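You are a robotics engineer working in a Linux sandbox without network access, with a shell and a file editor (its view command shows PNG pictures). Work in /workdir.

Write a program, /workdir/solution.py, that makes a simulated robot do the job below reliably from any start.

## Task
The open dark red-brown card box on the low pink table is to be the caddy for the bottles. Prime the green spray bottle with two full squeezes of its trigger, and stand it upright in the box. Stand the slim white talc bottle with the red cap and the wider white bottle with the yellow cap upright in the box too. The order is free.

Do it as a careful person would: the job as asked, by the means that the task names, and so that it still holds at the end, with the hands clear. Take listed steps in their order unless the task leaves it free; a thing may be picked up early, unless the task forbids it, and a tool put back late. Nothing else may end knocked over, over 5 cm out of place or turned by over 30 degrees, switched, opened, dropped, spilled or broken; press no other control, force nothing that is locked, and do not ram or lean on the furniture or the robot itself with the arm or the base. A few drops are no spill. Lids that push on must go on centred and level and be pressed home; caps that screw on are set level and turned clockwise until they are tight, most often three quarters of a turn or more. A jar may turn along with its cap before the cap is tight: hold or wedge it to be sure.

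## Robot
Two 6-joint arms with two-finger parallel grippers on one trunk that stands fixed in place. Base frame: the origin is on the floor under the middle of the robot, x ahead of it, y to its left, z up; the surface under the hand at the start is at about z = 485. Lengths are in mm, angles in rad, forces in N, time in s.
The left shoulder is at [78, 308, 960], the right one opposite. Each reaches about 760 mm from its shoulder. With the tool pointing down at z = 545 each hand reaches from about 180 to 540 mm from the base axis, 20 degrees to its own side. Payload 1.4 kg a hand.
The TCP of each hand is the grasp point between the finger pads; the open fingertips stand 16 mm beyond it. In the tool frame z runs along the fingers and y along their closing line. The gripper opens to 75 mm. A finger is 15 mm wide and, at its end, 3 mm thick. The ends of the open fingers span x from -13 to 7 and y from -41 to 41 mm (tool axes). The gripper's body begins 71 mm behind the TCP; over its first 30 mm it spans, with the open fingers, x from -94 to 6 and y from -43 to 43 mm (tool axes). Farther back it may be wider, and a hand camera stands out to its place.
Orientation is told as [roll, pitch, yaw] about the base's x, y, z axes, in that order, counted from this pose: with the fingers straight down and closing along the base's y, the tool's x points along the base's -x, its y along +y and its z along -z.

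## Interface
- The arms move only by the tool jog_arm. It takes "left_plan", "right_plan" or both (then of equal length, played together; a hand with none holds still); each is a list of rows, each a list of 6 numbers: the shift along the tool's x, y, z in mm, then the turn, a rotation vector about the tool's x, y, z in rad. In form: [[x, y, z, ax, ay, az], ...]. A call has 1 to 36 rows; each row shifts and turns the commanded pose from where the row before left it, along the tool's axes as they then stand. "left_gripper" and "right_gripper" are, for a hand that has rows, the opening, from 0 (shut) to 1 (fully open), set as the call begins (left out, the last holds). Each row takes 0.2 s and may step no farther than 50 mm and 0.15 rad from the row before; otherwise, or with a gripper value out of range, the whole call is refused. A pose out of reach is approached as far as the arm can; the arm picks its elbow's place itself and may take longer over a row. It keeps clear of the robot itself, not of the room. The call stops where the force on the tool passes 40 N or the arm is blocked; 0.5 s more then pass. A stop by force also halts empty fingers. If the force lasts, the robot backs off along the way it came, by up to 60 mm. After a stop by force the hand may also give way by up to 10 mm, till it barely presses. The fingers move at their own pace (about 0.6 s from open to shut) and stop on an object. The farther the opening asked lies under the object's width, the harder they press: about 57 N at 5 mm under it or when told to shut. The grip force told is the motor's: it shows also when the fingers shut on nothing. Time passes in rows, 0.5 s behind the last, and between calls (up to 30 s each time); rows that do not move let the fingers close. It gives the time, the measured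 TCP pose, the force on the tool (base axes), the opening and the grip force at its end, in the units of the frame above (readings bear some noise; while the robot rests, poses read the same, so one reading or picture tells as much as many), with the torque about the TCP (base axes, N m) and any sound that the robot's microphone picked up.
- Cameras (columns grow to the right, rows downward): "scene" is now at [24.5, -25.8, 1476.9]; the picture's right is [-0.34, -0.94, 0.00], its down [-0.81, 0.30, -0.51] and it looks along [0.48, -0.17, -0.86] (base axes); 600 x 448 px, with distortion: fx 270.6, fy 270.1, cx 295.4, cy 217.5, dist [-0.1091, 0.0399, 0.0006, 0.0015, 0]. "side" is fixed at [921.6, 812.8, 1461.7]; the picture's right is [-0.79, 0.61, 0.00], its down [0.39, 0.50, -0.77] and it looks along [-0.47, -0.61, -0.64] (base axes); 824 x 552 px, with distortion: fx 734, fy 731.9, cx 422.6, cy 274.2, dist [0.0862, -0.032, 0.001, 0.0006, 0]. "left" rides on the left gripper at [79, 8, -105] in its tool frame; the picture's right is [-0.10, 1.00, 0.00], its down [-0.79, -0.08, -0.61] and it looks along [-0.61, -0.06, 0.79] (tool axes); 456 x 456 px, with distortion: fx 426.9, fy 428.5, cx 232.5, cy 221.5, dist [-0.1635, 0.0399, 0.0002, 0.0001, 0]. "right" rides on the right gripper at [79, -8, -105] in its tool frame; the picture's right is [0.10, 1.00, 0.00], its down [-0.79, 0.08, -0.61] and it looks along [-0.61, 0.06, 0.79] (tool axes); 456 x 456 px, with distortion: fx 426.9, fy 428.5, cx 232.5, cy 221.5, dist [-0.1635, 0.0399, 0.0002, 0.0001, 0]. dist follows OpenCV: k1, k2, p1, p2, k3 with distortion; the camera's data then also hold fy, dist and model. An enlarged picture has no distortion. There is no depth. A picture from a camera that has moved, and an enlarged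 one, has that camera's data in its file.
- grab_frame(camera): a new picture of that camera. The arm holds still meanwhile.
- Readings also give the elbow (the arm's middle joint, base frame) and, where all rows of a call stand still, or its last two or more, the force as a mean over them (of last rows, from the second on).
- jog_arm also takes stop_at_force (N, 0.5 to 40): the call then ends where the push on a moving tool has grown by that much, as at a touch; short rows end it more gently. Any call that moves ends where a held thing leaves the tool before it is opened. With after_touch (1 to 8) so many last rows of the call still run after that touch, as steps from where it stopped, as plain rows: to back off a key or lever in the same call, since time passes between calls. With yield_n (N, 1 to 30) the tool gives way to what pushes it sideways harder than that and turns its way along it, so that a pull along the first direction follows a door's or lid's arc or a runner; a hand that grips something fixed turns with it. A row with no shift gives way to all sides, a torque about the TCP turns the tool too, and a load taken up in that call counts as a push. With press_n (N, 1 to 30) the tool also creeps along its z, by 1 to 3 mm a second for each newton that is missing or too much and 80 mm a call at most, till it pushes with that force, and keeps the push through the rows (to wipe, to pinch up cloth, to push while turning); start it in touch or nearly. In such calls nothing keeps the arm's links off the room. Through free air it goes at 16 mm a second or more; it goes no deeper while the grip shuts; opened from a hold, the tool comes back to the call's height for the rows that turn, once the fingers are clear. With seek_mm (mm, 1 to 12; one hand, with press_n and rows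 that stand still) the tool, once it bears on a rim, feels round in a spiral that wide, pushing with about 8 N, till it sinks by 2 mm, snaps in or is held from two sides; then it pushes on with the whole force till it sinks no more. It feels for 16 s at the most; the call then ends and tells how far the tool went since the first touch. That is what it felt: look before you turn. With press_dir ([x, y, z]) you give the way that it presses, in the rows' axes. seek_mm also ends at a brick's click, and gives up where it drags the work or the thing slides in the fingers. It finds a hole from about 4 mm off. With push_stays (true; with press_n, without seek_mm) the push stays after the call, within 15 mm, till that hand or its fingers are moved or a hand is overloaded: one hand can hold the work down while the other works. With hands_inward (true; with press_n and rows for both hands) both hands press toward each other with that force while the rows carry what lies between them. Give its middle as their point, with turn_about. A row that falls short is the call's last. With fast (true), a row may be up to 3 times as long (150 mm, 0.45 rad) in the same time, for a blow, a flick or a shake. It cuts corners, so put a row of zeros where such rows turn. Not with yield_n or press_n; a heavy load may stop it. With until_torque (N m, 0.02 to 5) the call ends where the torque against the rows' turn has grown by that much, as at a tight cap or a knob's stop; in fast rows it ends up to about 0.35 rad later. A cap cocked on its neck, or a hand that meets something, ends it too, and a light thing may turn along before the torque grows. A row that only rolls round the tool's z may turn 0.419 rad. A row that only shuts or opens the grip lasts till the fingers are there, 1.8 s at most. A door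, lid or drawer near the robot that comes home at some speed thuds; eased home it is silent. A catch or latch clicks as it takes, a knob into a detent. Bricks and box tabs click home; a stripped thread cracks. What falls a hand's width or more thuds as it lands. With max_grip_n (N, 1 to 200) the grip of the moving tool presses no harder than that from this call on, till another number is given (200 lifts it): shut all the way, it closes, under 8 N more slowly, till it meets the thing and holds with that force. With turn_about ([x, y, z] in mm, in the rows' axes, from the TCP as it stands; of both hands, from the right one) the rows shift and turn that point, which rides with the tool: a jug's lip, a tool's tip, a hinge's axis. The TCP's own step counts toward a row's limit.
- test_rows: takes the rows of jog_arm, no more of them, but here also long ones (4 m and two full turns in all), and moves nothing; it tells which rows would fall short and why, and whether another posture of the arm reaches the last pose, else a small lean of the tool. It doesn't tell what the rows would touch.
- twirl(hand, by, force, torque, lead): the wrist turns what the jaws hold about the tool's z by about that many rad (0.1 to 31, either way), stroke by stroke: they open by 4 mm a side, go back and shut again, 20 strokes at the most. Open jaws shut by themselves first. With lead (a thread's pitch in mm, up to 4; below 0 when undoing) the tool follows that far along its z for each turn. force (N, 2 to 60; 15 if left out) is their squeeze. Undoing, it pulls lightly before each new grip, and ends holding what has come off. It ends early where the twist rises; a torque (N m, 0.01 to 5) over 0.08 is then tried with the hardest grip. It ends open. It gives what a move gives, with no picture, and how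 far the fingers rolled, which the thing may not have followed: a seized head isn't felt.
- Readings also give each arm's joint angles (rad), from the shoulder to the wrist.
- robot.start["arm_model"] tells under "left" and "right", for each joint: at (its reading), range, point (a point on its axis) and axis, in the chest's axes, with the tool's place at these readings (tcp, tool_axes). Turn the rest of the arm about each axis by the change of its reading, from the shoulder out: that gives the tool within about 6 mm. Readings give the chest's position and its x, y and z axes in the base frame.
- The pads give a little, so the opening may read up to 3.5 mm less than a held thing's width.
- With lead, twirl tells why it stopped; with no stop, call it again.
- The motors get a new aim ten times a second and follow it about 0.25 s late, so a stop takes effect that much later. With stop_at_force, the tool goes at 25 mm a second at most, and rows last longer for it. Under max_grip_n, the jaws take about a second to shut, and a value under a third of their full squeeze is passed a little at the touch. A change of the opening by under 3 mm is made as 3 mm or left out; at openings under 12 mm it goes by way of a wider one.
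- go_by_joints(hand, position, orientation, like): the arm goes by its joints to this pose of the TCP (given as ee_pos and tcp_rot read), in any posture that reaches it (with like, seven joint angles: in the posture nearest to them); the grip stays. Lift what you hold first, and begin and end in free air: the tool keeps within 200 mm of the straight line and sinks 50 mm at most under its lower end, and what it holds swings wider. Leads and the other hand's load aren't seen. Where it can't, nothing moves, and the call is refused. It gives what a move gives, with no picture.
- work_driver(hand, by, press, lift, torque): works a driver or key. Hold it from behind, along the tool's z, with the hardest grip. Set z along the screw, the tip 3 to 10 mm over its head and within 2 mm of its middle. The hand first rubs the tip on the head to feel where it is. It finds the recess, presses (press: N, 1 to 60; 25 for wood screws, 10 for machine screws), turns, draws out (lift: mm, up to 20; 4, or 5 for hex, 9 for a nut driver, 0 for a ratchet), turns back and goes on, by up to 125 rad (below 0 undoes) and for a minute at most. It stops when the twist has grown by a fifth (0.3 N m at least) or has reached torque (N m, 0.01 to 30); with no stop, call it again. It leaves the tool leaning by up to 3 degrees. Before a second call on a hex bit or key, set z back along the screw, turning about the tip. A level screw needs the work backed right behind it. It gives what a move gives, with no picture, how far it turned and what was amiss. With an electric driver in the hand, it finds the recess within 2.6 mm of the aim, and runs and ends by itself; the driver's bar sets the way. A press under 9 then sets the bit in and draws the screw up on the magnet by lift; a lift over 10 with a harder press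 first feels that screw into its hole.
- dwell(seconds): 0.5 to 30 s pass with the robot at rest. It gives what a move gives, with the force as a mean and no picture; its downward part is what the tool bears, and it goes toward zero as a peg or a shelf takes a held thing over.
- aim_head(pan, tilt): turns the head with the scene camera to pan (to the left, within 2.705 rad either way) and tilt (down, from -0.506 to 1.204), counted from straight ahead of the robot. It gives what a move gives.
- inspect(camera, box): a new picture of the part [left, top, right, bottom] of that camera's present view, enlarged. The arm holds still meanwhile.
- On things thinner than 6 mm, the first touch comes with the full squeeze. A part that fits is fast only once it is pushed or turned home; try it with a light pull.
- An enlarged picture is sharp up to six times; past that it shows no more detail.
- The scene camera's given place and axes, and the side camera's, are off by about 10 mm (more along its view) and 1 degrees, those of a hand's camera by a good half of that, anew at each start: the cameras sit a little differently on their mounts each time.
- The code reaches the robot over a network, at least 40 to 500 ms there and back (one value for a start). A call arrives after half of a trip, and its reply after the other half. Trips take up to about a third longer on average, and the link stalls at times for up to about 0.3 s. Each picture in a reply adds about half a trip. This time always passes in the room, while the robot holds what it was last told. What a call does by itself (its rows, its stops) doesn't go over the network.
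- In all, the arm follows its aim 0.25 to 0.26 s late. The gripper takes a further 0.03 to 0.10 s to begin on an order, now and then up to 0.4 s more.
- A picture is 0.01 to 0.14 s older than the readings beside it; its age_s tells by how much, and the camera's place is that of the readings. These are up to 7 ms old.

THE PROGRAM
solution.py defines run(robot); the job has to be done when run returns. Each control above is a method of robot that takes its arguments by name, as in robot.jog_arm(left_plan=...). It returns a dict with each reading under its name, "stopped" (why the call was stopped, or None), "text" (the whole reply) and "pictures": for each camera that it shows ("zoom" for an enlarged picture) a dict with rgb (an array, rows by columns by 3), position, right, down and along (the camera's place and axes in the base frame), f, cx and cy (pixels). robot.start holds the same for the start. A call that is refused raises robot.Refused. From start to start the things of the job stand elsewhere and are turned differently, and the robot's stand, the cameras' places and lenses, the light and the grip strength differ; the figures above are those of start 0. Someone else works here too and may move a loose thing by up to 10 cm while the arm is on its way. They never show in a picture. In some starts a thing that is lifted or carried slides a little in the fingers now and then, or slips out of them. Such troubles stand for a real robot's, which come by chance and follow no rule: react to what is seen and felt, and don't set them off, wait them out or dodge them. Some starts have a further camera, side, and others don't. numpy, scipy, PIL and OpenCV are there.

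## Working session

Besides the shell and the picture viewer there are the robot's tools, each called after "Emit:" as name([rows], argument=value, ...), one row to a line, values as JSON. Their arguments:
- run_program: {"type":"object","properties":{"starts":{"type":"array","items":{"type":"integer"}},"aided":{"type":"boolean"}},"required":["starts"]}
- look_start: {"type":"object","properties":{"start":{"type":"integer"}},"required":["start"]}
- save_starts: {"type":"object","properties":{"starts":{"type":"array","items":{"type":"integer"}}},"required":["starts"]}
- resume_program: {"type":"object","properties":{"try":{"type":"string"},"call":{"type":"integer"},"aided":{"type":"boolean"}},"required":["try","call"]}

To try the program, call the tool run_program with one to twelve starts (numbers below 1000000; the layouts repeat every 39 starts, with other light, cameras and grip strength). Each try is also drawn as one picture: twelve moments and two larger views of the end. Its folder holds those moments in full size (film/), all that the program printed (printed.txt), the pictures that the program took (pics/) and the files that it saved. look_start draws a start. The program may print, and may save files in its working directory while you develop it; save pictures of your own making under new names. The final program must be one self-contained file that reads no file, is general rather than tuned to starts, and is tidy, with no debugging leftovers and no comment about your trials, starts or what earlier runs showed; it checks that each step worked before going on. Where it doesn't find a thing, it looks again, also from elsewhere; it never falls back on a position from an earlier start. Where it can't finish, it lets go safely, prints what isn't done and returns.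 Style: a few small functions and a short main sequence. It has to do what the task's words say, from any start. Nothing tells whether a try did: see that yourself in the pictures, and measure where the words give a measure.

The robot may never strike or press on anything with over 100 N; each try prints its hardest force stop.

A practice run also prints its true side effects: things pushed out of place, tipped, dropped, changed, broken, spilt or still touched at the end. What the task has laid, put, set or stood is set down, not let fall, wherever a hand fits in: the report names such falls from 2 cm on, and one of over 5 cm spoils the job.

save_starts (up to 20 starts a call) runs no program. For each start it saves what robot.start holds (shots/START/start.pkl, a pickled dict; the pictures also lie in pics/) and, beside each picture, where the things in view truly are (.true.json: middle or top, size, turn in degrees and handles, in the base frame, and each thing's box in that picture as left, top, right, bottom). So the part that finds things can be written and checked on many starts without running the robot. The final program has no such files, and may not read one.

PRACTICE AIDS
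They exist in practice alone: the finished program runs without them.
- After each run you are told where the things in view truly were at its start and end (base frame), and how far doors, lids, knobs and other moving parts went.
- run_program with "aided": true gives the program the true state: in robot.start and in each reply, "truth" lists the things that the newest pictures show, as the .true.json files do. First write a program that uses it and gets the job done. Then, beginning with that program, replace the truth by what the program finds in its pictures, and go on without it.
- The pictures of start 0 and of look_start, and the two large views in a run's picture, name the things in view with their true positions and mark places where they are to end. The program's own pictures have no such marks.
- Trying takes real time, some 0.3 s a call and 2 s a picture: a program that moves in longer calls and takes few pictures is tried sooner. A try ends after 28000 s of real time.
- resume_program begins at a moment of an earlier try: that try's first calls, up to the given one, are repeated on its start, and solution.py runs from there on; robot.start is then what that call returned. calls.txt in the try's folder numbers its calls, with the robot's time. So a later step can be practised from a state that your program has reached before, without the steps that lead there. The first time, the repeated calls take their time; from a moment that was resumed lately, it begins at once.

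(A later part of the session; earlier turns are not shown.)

Emit:
run_program(starts=[664,667,672,674,675,681,682,683,689,690,692,693])

```text
start 664: the program ran to its end; ended at 494 s after 274 calls; force stops 0; side effects: none; picture: runs/060_start664/film.png
truly, at the start (base frame, mm): water spray bottle trigger middle [407.0, 110.0, 665.0], turned to -0.0 degrees (shut 0.0, open 20.0); water spray bottle middle [378.0, 101.0, 597.0], turned -161.0 degrees; gift case top [620.0, 24.0, 489.0], turned 179.0 degrees; talc bottle middle [284.0, -153.0, 538.0], turned 104.0 degrees; micellar water bottle middle [369.0, -155.0, 551.0], turned -122.0 degrees; flask cap middle [358.0, -330.0, 703.0], turned 90.0 degrees; lid middle [369.0, -155.0, 612.0], turned -122.0 degrees; talc bottle cap middle [284.0, -153.0, 585.0], turned 104.0 degrees; white silk posy middle [525.0, -231.0, 597.0], turned 90.0 degrees; vacuum flask middle [358.0, -330.0, 596.0], turned 90.0 degrees; small vase middle [530.0, -230.0, 533.0], turned 90.0 degrees; keepsake box middle [620.0, 24.0, 510.0], turned 179.0 degrees; bubble tissue box middle [538.0, -462.0, 533.0], turned 87.0 degrees
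truly, at the end (base frame, mm): water spray bottle trigger middle [640.0, 79.0, 669.0], turned to -0.0 degrees (shut 0.0, open 20.0); water spray bottle middle [612.0, 66.0, 601.0], turned -155.0 degrees; gift case top [627.0, 25.0, 489.0], turned -180.0 degrees; talc bottle middle [590.0, -22.0, 542.0], turned 35.0 degrees; micellar water bottle middle [660.0, 1.0, 555.0], turned -57.0 degrees; flask cap middle [358.0, -330.0, 703.0], turned 90.0 degrees; vacuum flask middle [358.0, -330.0, 596.0], turned 90.0 degrees; soft handbag middle [531.0, 700.0, 823.0]; white silk posy middle [525.0, -231.0, 597.0], turned 90.0 degrees; pink shoulder strap middle [612.0, 698.0, 782.0]; bubble tissue box middle [538.0, -462.0, 533.0], turned 87.0 degrees
truly, parts that move: water spray bottle trigger turns from 0 (shut) to 20 (open) degrees: -0 at the start, -0 to 20 on the way, -0 at the end

start 667: the program ran to its end; ended at 418 s after 220 calls; force stops 0; side effects: none; picture: runs/060_start667/film.png
truly, at the start (base frame, mm): water spray bottle trigger middle [317.0, 413.0, 665.0], turned to -0.0 degrees (shut 0.0, open 20.0); water spray bottle middle [286.0, 418.0, 597.0], turned 172.0 degrees; gift case top [480.0, 334.0, 489.0], turned 71.0 degrees; talc bottle middle [225.0, -13.0, 538.0], turned -46.0 degrees; micellar water bottle middle [264.0, 189.0, 551.0], turned -144.0 degrees; flask cap middle [258.0, -86.0, 703.0], turned 90.0 degrees; white silk posy middle [425.0, 13.0, 597.0], turned 90.0 degrees; talc bottle cap middle [225.0, -13.0, 585.0], turned -46.0 degrees; vacuum flask middle [258.0, -86.0, 596.0], turned 90.0 degrees; lid middle [264.0, 189.0, 612.0], turned -144.0 degrees; small vase middle [430.0, 14.0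, 533.0], turned 90.0 degrees; bubble tissue box middle [438.0, -218.0, 533.0], turned 87.0 degrees; keepsake box middle [480.0, 334.0, 510.0], turned 71.0 degrees
truly, at the end (base frame, mm): water spray bottle trigger middle [506.0, 298.0, 669.0], turned to -0.0 degrees (shut 0.0, open 20.0); water spray bottle middle [505.0, 329.0, 601.0], turned 93.0 degrees; talc bottle middle [552.0, 359.0, 542.0], turned 130.0 degrees; micellar water bottle middle [431.0, 314.0, 555.0], turned -61.0 degrees; keepsake box lid middle [418.0, -681.0, 814.0], turned 90.0 degrees; black compact lid middle [180.0, -660.0, 821.0], turned to -0.0 degrees (shut 0.0, open 120.0); powder compact middle [180.0, -660.0, 810.0], turned -170.0 degrees; lid middle [431.0, 314.0, 616.0], turned -61.0 degrees; glitter pot lid middle [391.0, -596.0, 575.0], turned 90.0 degrees; lip balm pot lid middle [268.0, -608.0, 579.0], turned 90.0 degrees; flask cap middle [256.0, -86.0, 703.0], turned 93.0 degrees; cotton pad packet middle [330.0, -616.0, 570.0], turned 104.0 degrees; face mask sachet middle [338.0, -617.0, 562.0], turned 90.0 degrees; talc bottle cap middle [552.0, 359.0, 589.0], turned 130.0 degrees; beige compact lid middle [415.0, -639.0, 576.0], turned to -0.0 degrees (shut 0.0, open 120.0); loose powder jar lid middle [486.0, -630.0, 594.0], turned 90.0 degrees
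truly, parts that move: water spray bottle trigger turns from 0 (shut) to 20 (open) degrees: -0 at the start, -0 to 20 on the way, -0 at the end; black compact lid turns from 0 (shut) to 120 (open) degrees: -0 at the start, -0 to -0 on the way, -0 at the end; beige compact lid turns from 0 (shut) to 120 (open) degrees: -0 at the start, -0 to -0 on the way, -0 at the end; desk lamp switch slides from 0 (shut) to 2 (open) mm: -0 at the start, -0 to -0 on the way, -0 at the end

start 672: the program ran to its end; ended at 502 s after 275 calls; force stops 0; side effects: none; picture: runs/060_start672/film.png
truly, at the start (base frame, mm): water spray bottle trigger middle [330.0, 57.0, 665.0], turned to -0.0 degrees (shut 0.0, open 20.0); water spray bottle middle [342.0, 85.0, 597.0], turned 67.0 degrees; gift case top [549.0, -126.0, 489.0], turned 96.0 degrees; talc bottle middle [244.0, -94.0, 538.0], turned -41.0 degrees; micellar water bottle middle [365.0, -31.0, 551.0], turned -63.0 degrees; white silk posy middle [340.0, -260.0, 597.0], turned 45.0 degrees; talc bottle cap middle [244.0, -94.0, 585.0], turned -41.0 degrees; lid middle [365.0, -31.0, 612.0], turned -63.0 degrees; small vase middle [344.0, -264.0, 533.0], turned 45.0 degrees; keepsake box middle [549.0, -126.0, 510.0], turned 96.0 degrees; bubble tissue box middle [186.0, -433.0, 533.0], turned 42.0 degrees
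truly, at the end (base frame, mm): water spray bottle trigger middle [574.0, -101.0, 669.0], turned to -0.0 degrees (shut 0.0, open 20.0); water spray bottle middle [543.0, -104.0, 601.0], turned -175.0 degrees; gift case top [549.0, -126.0, 489.0], turned 96.0 degrees; talc bottle middle [508.0, -173.0, 542.0], turned -137.0 degrees; micellar water bottle middle [602.0, -150.0, 555.0], turned -120.0 degrees; white silk posy middle [340.0, -260.0, 597.0], turned 45.0 degrees; bubble tissue box middle [186.0, -433.0, 533.0], turned 42.0 degrees; small vase middle [344.0, -264.0, 533.0], turned 45.0 degrees
truly, parts that move: water spray bottle trigger turns from 0 (shut) to 20 (open) degrees: -0 at the start, -0 to 20 on the way, -0 at the end

start 674: the program ran to its end; ended at 579 s after 270 calls; force stops 0; side effects: none; picture: runs/060_start674/film.png
truly, at the start (base frame, mm): water spray bottle trigger middle [402.0, 197.0, 665.0], turned to -0.0 degrees (shut 0.0, open 20.0); water spray bottle middle [404.0, 166.0, 597.0], turned -85.0 degrees; gift case top [620.0, -18.0, 489.0], turned 89.0 degrees; talc bottle middle [325.0, -211.0, 538.0], turned -149.0 degrees; micellar water bottle middle [288.0, -27.0, 551.0], turned -163.0 degrees; flask cap middle [358.0, -302.0, 703.0], turned 90.0 degrees; talc bottle cap middle [325.0, -211.0, 585.0], turned -149.0 degrees; white silk posy middle [525.0, -203.0, 597.0], turned 90.0 degrees; lid middle [288.0, -27.0, 612.0], turned -163.0 degrees; vacuum flask middle [358.0, -302.0, 596.0], turned 90.0 degrees; small vase middle [530.0, -202.0, 533.0], turned 90.0 degrees; bubble tissue box middle [538.0, -434.0, 533.0], turned 87.0 degrees; keepsake box middle [620.0, -18.0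, 510.0], turned 89.0 degrees
truly, at the end (base frame, mm): water spray bottle trigger middle [618.0, 5.0, 669.0], turned to -0.0 degrees (shut 0.0, open 20.0); water spray bottle middle [639.0, -17.0, 601.0], turned -46.0 degrees; gift case top [620.0, -18.0, 489.0], turned 88.0 degrees; talc bottle middle [580.0, 26.0, 542.0], turned -60.0 degrees; micellar water bottle middle [581.0, -53.0, 555.0], turned -98.0 degrees; flask cap middle [358.0, -302.0, 703.0], turned 90.0 degrees; vacuum flask middle [358.0, -302.0, 596.0], turned 90.0 degrees; soft handbag middle [531.0, 700.0, 823.0]; white silk posy middle [525.0, -203.0, 597.0], turned 90.0 degrees; pink shoulder strap middle [612.0, 698.0, 782.0]; bubble tissue box middle [538.0, -434.0, 533.0], turned 87.0 degrees
truly, parts that move: water spray bottle trigger turns from 0 (shut) to 20 (open) degrees: -0 at the start, -0 to 20 on the way, -0 at the end

start 675: the program ran to its end; ended at 436 s after 234 calls; force stops 0; side effects: none; picture: runs/060_start675/film.png
truly, at the start (base frame, mm): water spray bottle trigger middle [590.0, 195.0, 665.0], turned to -0.0 degrees (shut 0.0, open 20.0); water spray bottle middle [589.0, 164.0, 597.0], turned -92.0 degrees; gift case top [626.0, -143.0, 489.0], turned 147.0 degrees; talc bottle middle [511.0, -48.0, 538.0], turned 33.0 degrees; micellar water bottle middle [495.0, 71.0, 551.0], turned -170.0 degrees; white silk posy middle [469.0, -257.0, 597.0], turned 45.0 degrees; flask cap middle [281.0, -210.0, 703.0], turned 45.0 degrees; talc bottle cap middle [511.0, -48.0, 585.0], turned 33.0 degrees; vacuum flask middle [281.0, -210.0, 596.0], turned 45.0 degrees; small vase middle [473.0, -261.0, 533.0], turned 45.0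 degrees; lid middle [495.0, 71.0, 612.0], turned -170.0 degrees; keepsake box middle [626.0, -143.0, 510.0], turned 147.0 degrees; bubble tissue box middle [315.0, -431.0, 533.0], turned 42.0 degrees
truly, at the end (base frame, mm): water spray bottle trigger middle [642.0, -179.0, 669.0], turned to -0.0 degrees (shut 0.0, open 20.0); water spray bottle middle [616.0, -162.0, 601.0], turned 147.0 degrees; gift case top [627.0, -143.0, 489.0], turned 147.0 degrees; talc bottle middle [623.0, -84.0, 542.0], turned 39.0 degrees; micellar water bottle middle [682.0, -124.0, 555.0], turned 148.0 degrees; flask cap middle [281.0, -210.0, 703.0], turned 45.0 degrees; white silk posy middle [469.0, -257.0, 597.0], turned 45.0 degrees; bubble tissue box middle [315.0, -431.0, 533.0], turned 42.0 degrees; vacuum flask middle [281.0, -210.0, 596.0], turned 45.0 degrees
truly, parts that move: water spray bottle trigger turns from 0 (shut) to 20 (open) degrees: -0 at the start, -0 to 20 on the way, -0 at the end

start 681: the program ran to its end; ended at 515 s after 242 calls; force stops 0; side effects: none; picture: runs/060_start681/film.png
truly, at the start (base frame, mm): water spray bottle trigger middle [340.0, 236.0, 665.0], turned to -0.0 degrees (shut 0.0, open 20.0); water spray bottle middle [355.0, 209.0, 597.0], turned -61.0 degrees; gift case top [629.0, 13.0, 489.0], turned 171.0 degrees; talc bottle middle [333.0, -47.0, 538.0], turned 125.0 degrees; micellar water bottle middle [254.0, -100.0, 551.0], turned -20.0 degrees; talc bottle cap middle [333.0, -47.0, 585.0], turned 125.0 degrees; lid middle [254.0, -100.0, 612.0], turned -20.0 degrees; white silk posy middle [475.0, -214.0, 597.0], turned 90.0 degrees; flask cap middle [308.0, -313.0, 703.0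], turned 90.0 degrees; small vase middle [480.0, -213.0, 533.0], turned 90.0 degrees; vacuum flask middle [308.0, -313.0, 596.0], turned 90.0 degrees; keepsake box middle [629.0, 13.0, 510.0], turned 171.0 degrees; bubble tissue box middle [488.0, -445.0, 533.0], turned 87.0 degrees
truly, at the end (base frame, mm): water spray bottle trigger middle [588.0, 12.0, 669.0], turned to -0.0 degrees (shut 0.0, open 20.0); water spray bottle middle [614.0, -4.0, 601.0], turned -31.0 degrees; talc bottle middle [603.0, 69.0, 542.0], turned -166.0 degrees; micellar water bottle middle [668.0, 47.0, 555.0], turned 80.0 degrees; flask cap middle [308.0, -313.0, 703.0], turned 90.0 degrees; vacuum flask middle [308.0, -313.0, 596.0], turned 90.0 degrees; white silk posy middle [475.0, -214.0, 597.0], turned 90.0 degrees; soft handbag middle [481.0, 750.0, 823.0]; bubble tissue box middle [488.0, -445.0, 533.0], turned 87.0 degrees; pink shoulder strap middle [562.0, 748.0, 782.0]
truly, parts that move: water spray bottle trigger turns from 0 (shut) to 20 (open) degrees: -0 at the start, -0 to 20 on the way, -0 at the end; black compact lid turns from 0 (shut) to 120 (open) degrees: -0 at the start, -0 to -0 on the way, -0 at the end

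start 682: the program ran to its end; ended at 460 s after 238 calls; force stops 0; side effects: none; picture: runs/060_start682/film.png
truly, at the start (base frame, mm): water spray bottle trigger middle [477.0, -9.0, 665.0], turned to -0.0 degrees (shut 0.0, open 20.0); water spray bottle middle [466.0, 19.0, 597.0], turned 110.0 degrees; gift case top [658.0, -149.0, 489.0], turned 122.0 degrees; talc bottle middle [402.0, -188.0, 538.0], turned 122.0 degrees; micellar water bottle middle [453.0, -102.0, 551.0], turned 40.0 degrees; flask cap middle [263.0, -263.0, 703.0], turned 45.0 degrees; talc bottle cap middle [402.0, -188.0, 585.0], turned 122.0 degrees; white silk posy middle [451.0, -311.0, 597.0], turned 45.0 degrees; vacuum flask middle [263.0, -263.0, 596.0], turned 45.0 degrees; lid middle [453.0, -102.0, 612.0], turned 40.0 degrees; small vase middle [455.0, -314.0, 533.0], turned 45.0 degrees; bubble tissue box middle [297.0, -484.0, 533.0], turned 42.0 degrees; keepsake box middle [658.0, -149.0, 510.0], turned 122.0 degrees
truly, at the end (base frame, mm): water spray bottle trigger middle [641.0, -141.0, 669.0], turned to -0.0 degrees (shut 0.0, open 20.0); water spray bottle middle [671.0, -136.0, 601.0], turned 9.0 degrees; gift case top [658.0, -149.0, 489.0], turned 122.0 degrees; talc bottle middle [604.0, -140.0, 542.0], turned 174.0 degrees; micellar water bottle middle [647.0, -200.0, 555.0], turned 32.0 degrees; flask cap middle [263.0, -263.0, 703.0], turned 45.0 degrees; white silk posy middle [451.0, -311.0, 597.0], turned 45.0 degrees; vacuum flask middle [263.0, -263.0, 596.0], turned 45.0 degrees; bubble tissue box middle [297.0, -484.0, 533.0], turned 42.0 degrees; small vase middle [455.0, -314.0, 533.0], turned 45.0 degrees
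truly, parts that move: water spray bottle trigger turns from 0 (shut) to 20 (open) degrees: -0 at the start, -0 to 20 on the way, -0 at the end
Trouble: the spray bottle is out of reach that way

start 683: the program ran to its end; ended at 392 s after 196 calls; force stops 0; side effects: none; picture: runs/060_start683/film.png
truly, at the start (base frame, mm): water spray bottle trigger middle [251.0, 353.0, 665.0], turned to -0.0 degrees (shut 0.0, open 20.0); water spray bottle middle [277.0, 369.0, 597.0], turned 31.0 degrees; gift case top [556.0, 96.0, 489.0], turned -123.0 degrees; talc bottle middle [294.0, -96.0, 538.0], turned -6.0 degrees; micellar water bottle middle [255.0, 72.0, 551.0], turned -9.0 degrees; white silk posy middle [425.0, -117.0, 597.0], turned 90.0 degrees; flask cap middle [258.0, -216.0, 703.0], turned 90.0 degrees; talc bottle cap middle [294.0, -96.0, 585.0], turned -6.0 degrees; lid middle [255.0, 72.0, 612.0], turned -9.0 degrees; vacuum flask middle [258.0, -216.0, 596.0], turned 90.0 degrees; small vase middle [430.0, -116.0, 533.0], turned 90.0 degrees; keepsake box middle [556.0, 96.0, 510.0], turned -123.0 degrees; bubble tissue box middle [438.0, -348.0, 533.0], turned 87.0 degrees
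truly, at the end (base frame, mm): water spray bottle trigger middle [554.0, 148.0, 669.0], turned to -0.0 degrees (shut 0.0, open 20.0); water spray bottle middle [537.0, 123.0, 601.0], turned -123.0 degrees; gift case top [556.0, 96.0, 489.0], turned -123.0 degrees; talc bottle middle [594.0, 36.0, 542.0], turned 72.0 degrees; micellar water bottle middle [618.0, 97.0, 555.0], turned 82.0 degrees; flask cap middle [258.0, -216.0, 703.0], turned 90.0 degrees; keepsake box lid middle [418.0, -731.0, 814.0], turned 90.0 degrees; vacuum flask middle [258.0, -216.0, 596.0], turned 90.0 degrees; bubble tissue box middle [438.0, -348.0, 533.0], turned 87.0 degrees; glitter pot lid middle [391.0, -646.0, 575.0], turned 90.0 degrees; white silk posy middle [425.0, -117.0, 597.0], turned 90.0 degrees; lip balm pot lid middle [268.0, -658.0, 579.0], turned 90.0 degrees; cotton pad packet middle [330.0, -666.0, 570.0], turned 104.0 degrees; face mask sachet middle [338.0, -667.0, 562.0], turned 90.0 degrees; loose powder jar lid middle [486.0, -680.0, 594.0], turned 90.0 degrees; beige compact lid middle [415.0, -689.0, 576.0], turned to -0.0 degrees (shut 0.0, open 120.0)
truly, parts that move: water spray bottle trigger turns from 0 (shut) to 20 (open) degrees: -0 at the start, -0 to 20 on the way, -0 at the end; beige compact lid turns from 0 (shut) to 120 (open) degrees: -0 at the start, -0 to -0 on the way, -0 at the end

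start 689: the program ran to its end; ended at 406 s after 238 calls; force stops 0; side effects: none; picture: runs/060_start689/film.png
truly, at the start (base frame, mm): water spray bottle trigger middle [523.0, 230.0, 665.0], turned to -0.0 degrees (shut 0.0, open 20.0); water spray bottle middle [533.0, 259.0, 597.0], turned 71.0 degrees; gift case top [675.0, 33.0, 489.0], turned -124.0 degrees; talc bottle middle [334.0, -24.0, 538.0], turned -157.0 degrees; micellar water bottle middle [409.0, 54.0, 551.0], turned -153.0 degrees; flask cap middle [225.0, -140.0, 703.0], turned 45.0 degrees; white silk posy middle [413.0, -187.0, 597.0], turned 45.0 degrees; talc bottle cap middle [334.0, -24.0, 585.0], turned -157.0 degrees; lid middle [409.0, 54.0, 612.0], turned -153.0 degrees; vacuum flask middle [225.0, -140.0, 596.0], turned 45.0 degrees; small vase middle [417.0, -191.0, 533.0], turned 45.0 degrees; bubble tissue box middle [259.0, -361.0, 533.0], turned 42.0 degrees; keepsake box middle [675.0, 33.0, 510.0], turned -124.0 degrees
truly, at the end (base frame, mm): water spray bottle trigger middle [673.0, 66.0, 669.0], turned to -0.0 degrees (shut 0.0, open 20.0); water spray bottle middle [698.0, 48.0, 601.0], turned -35.0 degrees; gift case top [675.0, 33.0, 489.0], turned -124.0 degrees; talc bottle middle [667.0, 96.0, 542.0], turned -91.0 degrees; micellar water bottle middle [629.0, 24.0, 555.0], turned -89.0 degrees; white silk posy middle [413.0, -187.0, 597.0], turned 45.0 degrees; flask cap middle [225.0, -140.0, 703.0], turned 45.0 degrees; bubble tissue box middle [259.0, -361.0, 533.0], turned 42.0 degrees
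truly, parts that move: water spray bottle trigger turns from 0 (shut) to 20 (open) degrees: -0 at the start, -0 to 20 on the way, -0 at the end; desk lamp switch slides from 0 (shut) to 2 (open) mm: -0 at the start, -0 to -0 on the way, -0 at the end

start 690: the program ran to its end; ended at 377 s after 224 calls; force stops 0; side effects: none; picture: runs/060_start690/film.png
truly, at the start (base frame, mm): water spray bottle trigger middle [366.0, 236.0, 665.0], turned to -0.0 degrees (shut 0.0, open 20.0); water spray bottle middle [375.0, 206.0, 597.0], turned -73.0 degrees; gift case top [612.0, 46.0, 489.0], turned -49.0 degrees; talc bottle middle [296.0, -103.0, 538.0], turned 57.0 degrees; micellar water bottle middle [410.0, 105.0, 551.0], turned 3.0 degrees; talc bottle cap middle [296.0, -103.0, 585.0], turned 57.0 degrees; flask cap middle [358.0, -324.0, 703.0], turned 90.0 degrees; lid middle [410.0, 105.0, 612.0], turned 3.0 degrees; white silk posy middle [525.0, -225.0, 597.0], turned 90.0 degrees; vacuum flask middle [358.0, -324.0, 596.0], turned 90.0 degrees; small vase middle [530.0, -224.0, 533.0], turned 90.0 degrees; keepsake box middle [612.0, 46.0, 510.0], turned -49.0 degrees
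truly, at the end (base frame, mm): water spray bottle trigger middle [683.0, 39.0, 669.0], turned to -0.0 degrees (shut 0.0, open 20.0); water spray bottle middle [656.0, 53.0, 601.0], turned 154.0 degrees; gift case top [612.0, 46.0, 489.0], turned -49.0 degrees; talc bottle middle [611.0, -15.0, 542.0], turned 8.0 degrees; micellar water bottle middle [563.0, 47.0, 555.0], turned -48.0 degrees; flask cap middle [358.0, -324.0, 703.0], turned 90.0 degrees; soft handbag middle [531.0, 700.0, 823.0]; vacuum flask middle [358.0, -324.0, 596.0], turned 90.0 degrees; white silk posy middle [525.0, -225.0, 597.0], turned 90.0 degrees; pink shoulder strap middle [612.0, 698.0, 782.0]; bubble tissue box middle [538.0, -456.0, 533.0], turned 87.0 degrees
truly, parts that move: water spray bottle trigger turns from 0 (shut) to 20 (open) degrees: -0 at the start, -0 to 20 on the way, -0 at the end

start 692: the program ran to its end; ended at 608 s after 274 calls; force stops 0; side effects: spray tipped; spray on the floor; spray was dropped, not set down; picture: runs/060_start692/film.png
truly, at the start (base frame, mm): water spray bottle trigger middle [628.0, 172.0, 665.0], turned to -0.0 degrees (shut 0.0, open 20.0); water spray bottle middle [626.0, 141.0, 597.0], turned -94.0 degrees; gift case top [532.0, 10.0, 489.0], turned -136.0 degrees; talc bottle middle [270.0, -54.0, 538.0], turned 124.0 degrees; micellar water bottle middle [389.0, 83.0, 551.0], turned -174.0 degrees; white silk posy middle [411.0, -189.0, 597.0], turned 45.0 degrees; lid middle [389.0, 83.0, 612.0], turned -174.0 degrees; flask cap middle [223.0, -141.0, 703.0], turned 45.0 degrees; talc bottle cap middle [270.0, -54.0, 585.0], turned 124.0 degrees; small vase middle [416.0, -192.0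, 533.0], turned 45.0 degrees; vacuum flask middle [223.0, -141.0, 596.0], turned 45.0 degrees; keepsake box middle [532.0, 10.0, 510.0], turned -136.0 degrees; bubble tissue box middle [257.0, -362.0, 533.0], turned 42.0 degrees
truly, at the end (base frame, mm): water spray bottle trigger middle [680.0, 168.0, 16.0], turned to -0.0 degrees (shut 0.0, open 20.0); water spray bottle middle [624.0, 120.0, 23.0], turned 154.0 degrees; gift case top [532.0, 10.0, 489.0], turned -136.0 degrees; talc bottle middle [485.0, 9.0, 542.0], turned -143.0 degrees; micellar water bottle middle [531.0, 62.0, 555.0], turned -152.0 degrees; flask cap middle [223.0, -141.0, 703.0], turned 45.0 degrees; white silk posy middle [411.0, -189.0, 597.0], turned 45.0 degrees; bubble tissue box middle [257.0, -362.0, 533.0], turned 42.0 degrees; vacuum flask middle [223.0, -141.0, 596.0], turned 45.0 degrees
truly, parts that move: water spray bottle trigger turns from 0 (shut) to 20 (open) degrees: -0 at the start, -0 to 20 on the way, -0 at the end
Trouble: the left arm was stopped: stopped in row 8 (left hand): the held thing left the tool; the commanded pose is now the measured one
Not done: the spray bottle hasn't been stood in the box.

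start 693: the program ran to its end; ended at 427 s after 234 calls; force stops 0; side effects: none; picture: runs/060_start693/film.png
truly, at the start (base frame, mm): water spray bottle trigger middle [521.0, 95.0, 665.0], turned to -0.0 degrees (shut 0.0, open 20.0); water spray bottle middle [545.0, 76.0, 597.0], turned -39.0 degrees; gift case top [615.0, -157.0, 489.0], turned 87.0 degrees; talc bottle middle [283.0, 31.0, 538.0], turned -105.0 degrees; micellar water bottle middle [394.0, -28.0, 551.0], turned -146.0 degrees; white silk posy middle [363.0, -237.0, 597.0], turned 45.0 degrees; lid middle [394.0, -28.0, 612.0], turned -146.0 degrees; talc bottle cap middle [283.0, 31.0, 585.0], turned -105.0 degrees; small vase middle [368.0, -240.0, 533.0], turned 45.0 degrees; flask cap middle [175.0, -190.0, 703.0], turned 45.0 degrees; keepsake box middle [615.0, -157.0, 510.0], turned 87.0 degrees; vacuum flask middle [175.0, -190.0, 596.0], turned 45.0 degrees; bubble tissue box middle [209.0, -410.0, 533.0], turned 42.0 degrees
truly, at the end (base frame, mm): water spray bottle trigger middle [628.0, -158.0, 669.0], turned to -0.0 degrees (shut 0.0, open 20.0); water spray bottle middle [650.0, -137.0, 601.0], turned 44.0 degrees; gift case top [615.0, -157.0, 489.0], turned 87.0 degrees; talc bottle middle [580.0, -114.0, 542.0], turned 92.0 degrees; micellar water bottle middle [579.0, -186.0, 555.0], turned 163.0 degrees; white silk posy middle [363.0, -237.0, 597.0], turned 45.0 degrees; flask cap middle [175.0, -190.0, 703.0], turned 45.0 degrees; bubble tissue box middle [209.0, -410.0, 533.0], turned 42.0 degrees; small vase middle [368.0, -240.0, 533.0], turned 45.0 degrees; vacuum flask middle [175.0, -190.0, 596.0], turned 45.0 degrees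; lid middle [579.0, -186.0, 616.0], turned 163.0 degrees
truly, parts that move: water spray bottle trigger turns from 0 (shut) to 20 (open) degrees: -0 at the start, -0 to 20 on the way, -0 at the end; desk lamp switch slides from 0 (shut) to 2 (open) mm: -0 at the start, -0 to -0 on the way, -0 at the end
```

```bash
cd /workdir && mkdir -p old && cp -r src old/src_060 && cp solution.py old/solution_060_final.py && ls runs/060_start692 && cat runs/060_start692/printed.txt && cat runs/060_start692/calls.txt | cut -c1-220 | head -80
```

```text
calls.txt
film
film.png
pics
printed.txt
solution.py
Trouble: the left arm was stopped: stopped in row 8 (left hand): the held thing left the tool; the commanded pose is now the measured one
Not done: the spray bottle hasn't been stood in the box.
1 4.1 s jog_arm
2 7.0 s jog_arm
3 8.5 s jog_arm
4 11.8 s jog_arm
5 15.5 s jog_arm
6 16.9 s jog_arm
7 18.3 s aim_head
8 18.7 s inspect
9 23.5 s jog_arm
10 25.7 s jog_arm
11 26.1 s grab_frame
12 28.4 s jog_arm
13 32.5 s jog_arm
14 37.4 s jog_arm
15 39.3 s jog_arm
16 39.6 s grab_frame
17 41.5 s jog_arm
18 42.5 s jog_arm
19 45.8 s jog_arm
20 46.1 s grab_frame
21 49.0 s jog_arm
22 49.4 s grab_frame
23 49.9 s grab_frame
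24 82.3 s jog_arm
25 85.7 s jog_arm
26 89.9 s jog_arm
27 92.1 s jog_arm
28 92.5 s grab_frame
29 94.7 s jog_arm
30 95.0 s grab_frame
31 97.9 s jog_arm
32 99.3 s jog_arm
33 99.6 s grab_frame
34 101.5 s jog_arm
35 103.5 s jog_arm
36 103.8 s grab_frame
37 106.2 s jog_arm
38 107.2 s jog_arm
39 109.6 s jog_arm
40 110.6 s jog_arm
41 113.5 s jog_arm
42 113.8 s grab_frame
43 118.7 s jog_arm
44 120.5 s jog_arm
45 122.2 s jog_arm
46 122.5 s grab_frame
47 124.0 s jog_arm
48 125.3 s jog_arm
49 126.5 s jog_arm
50 127.8 s jog_arm
51 129.0 s jog_arm
52 130.2 s jog_arm
53 131.5 s jog_arm
54 132.5 s jog_arm
55 133.5 s jog_arm
56 134.6 s jog_arm
57 135.6 s jog_arm
58 136.7 s jog_arm
59 137.7 s jog_arm
60 139.2 s jog_arm
61 141.0 s jog_arm
62 144.2 s jog_arm
63 144.5 s grab_frame
64 147.7 s jog_arm
65 151.6 s jog_arm
66 152.9 s aim_head
67 153.2 s inspect
68 171.4 s jog_arm
69 173.2 s jog_arm
70 173.6 s grab_frame
71 179.8 s jog_arm
72 181.4 s jog_arm
73 181.8 s grab_frame
74 184.7 s jog_arm
75 186.0 s jog_arm
76 186.3 s grab_frame
77 188.4 s jog_arm
78 190.6 s jog_arm
79 190.9 s grab_frame
80 193.2 s jog_arm
```

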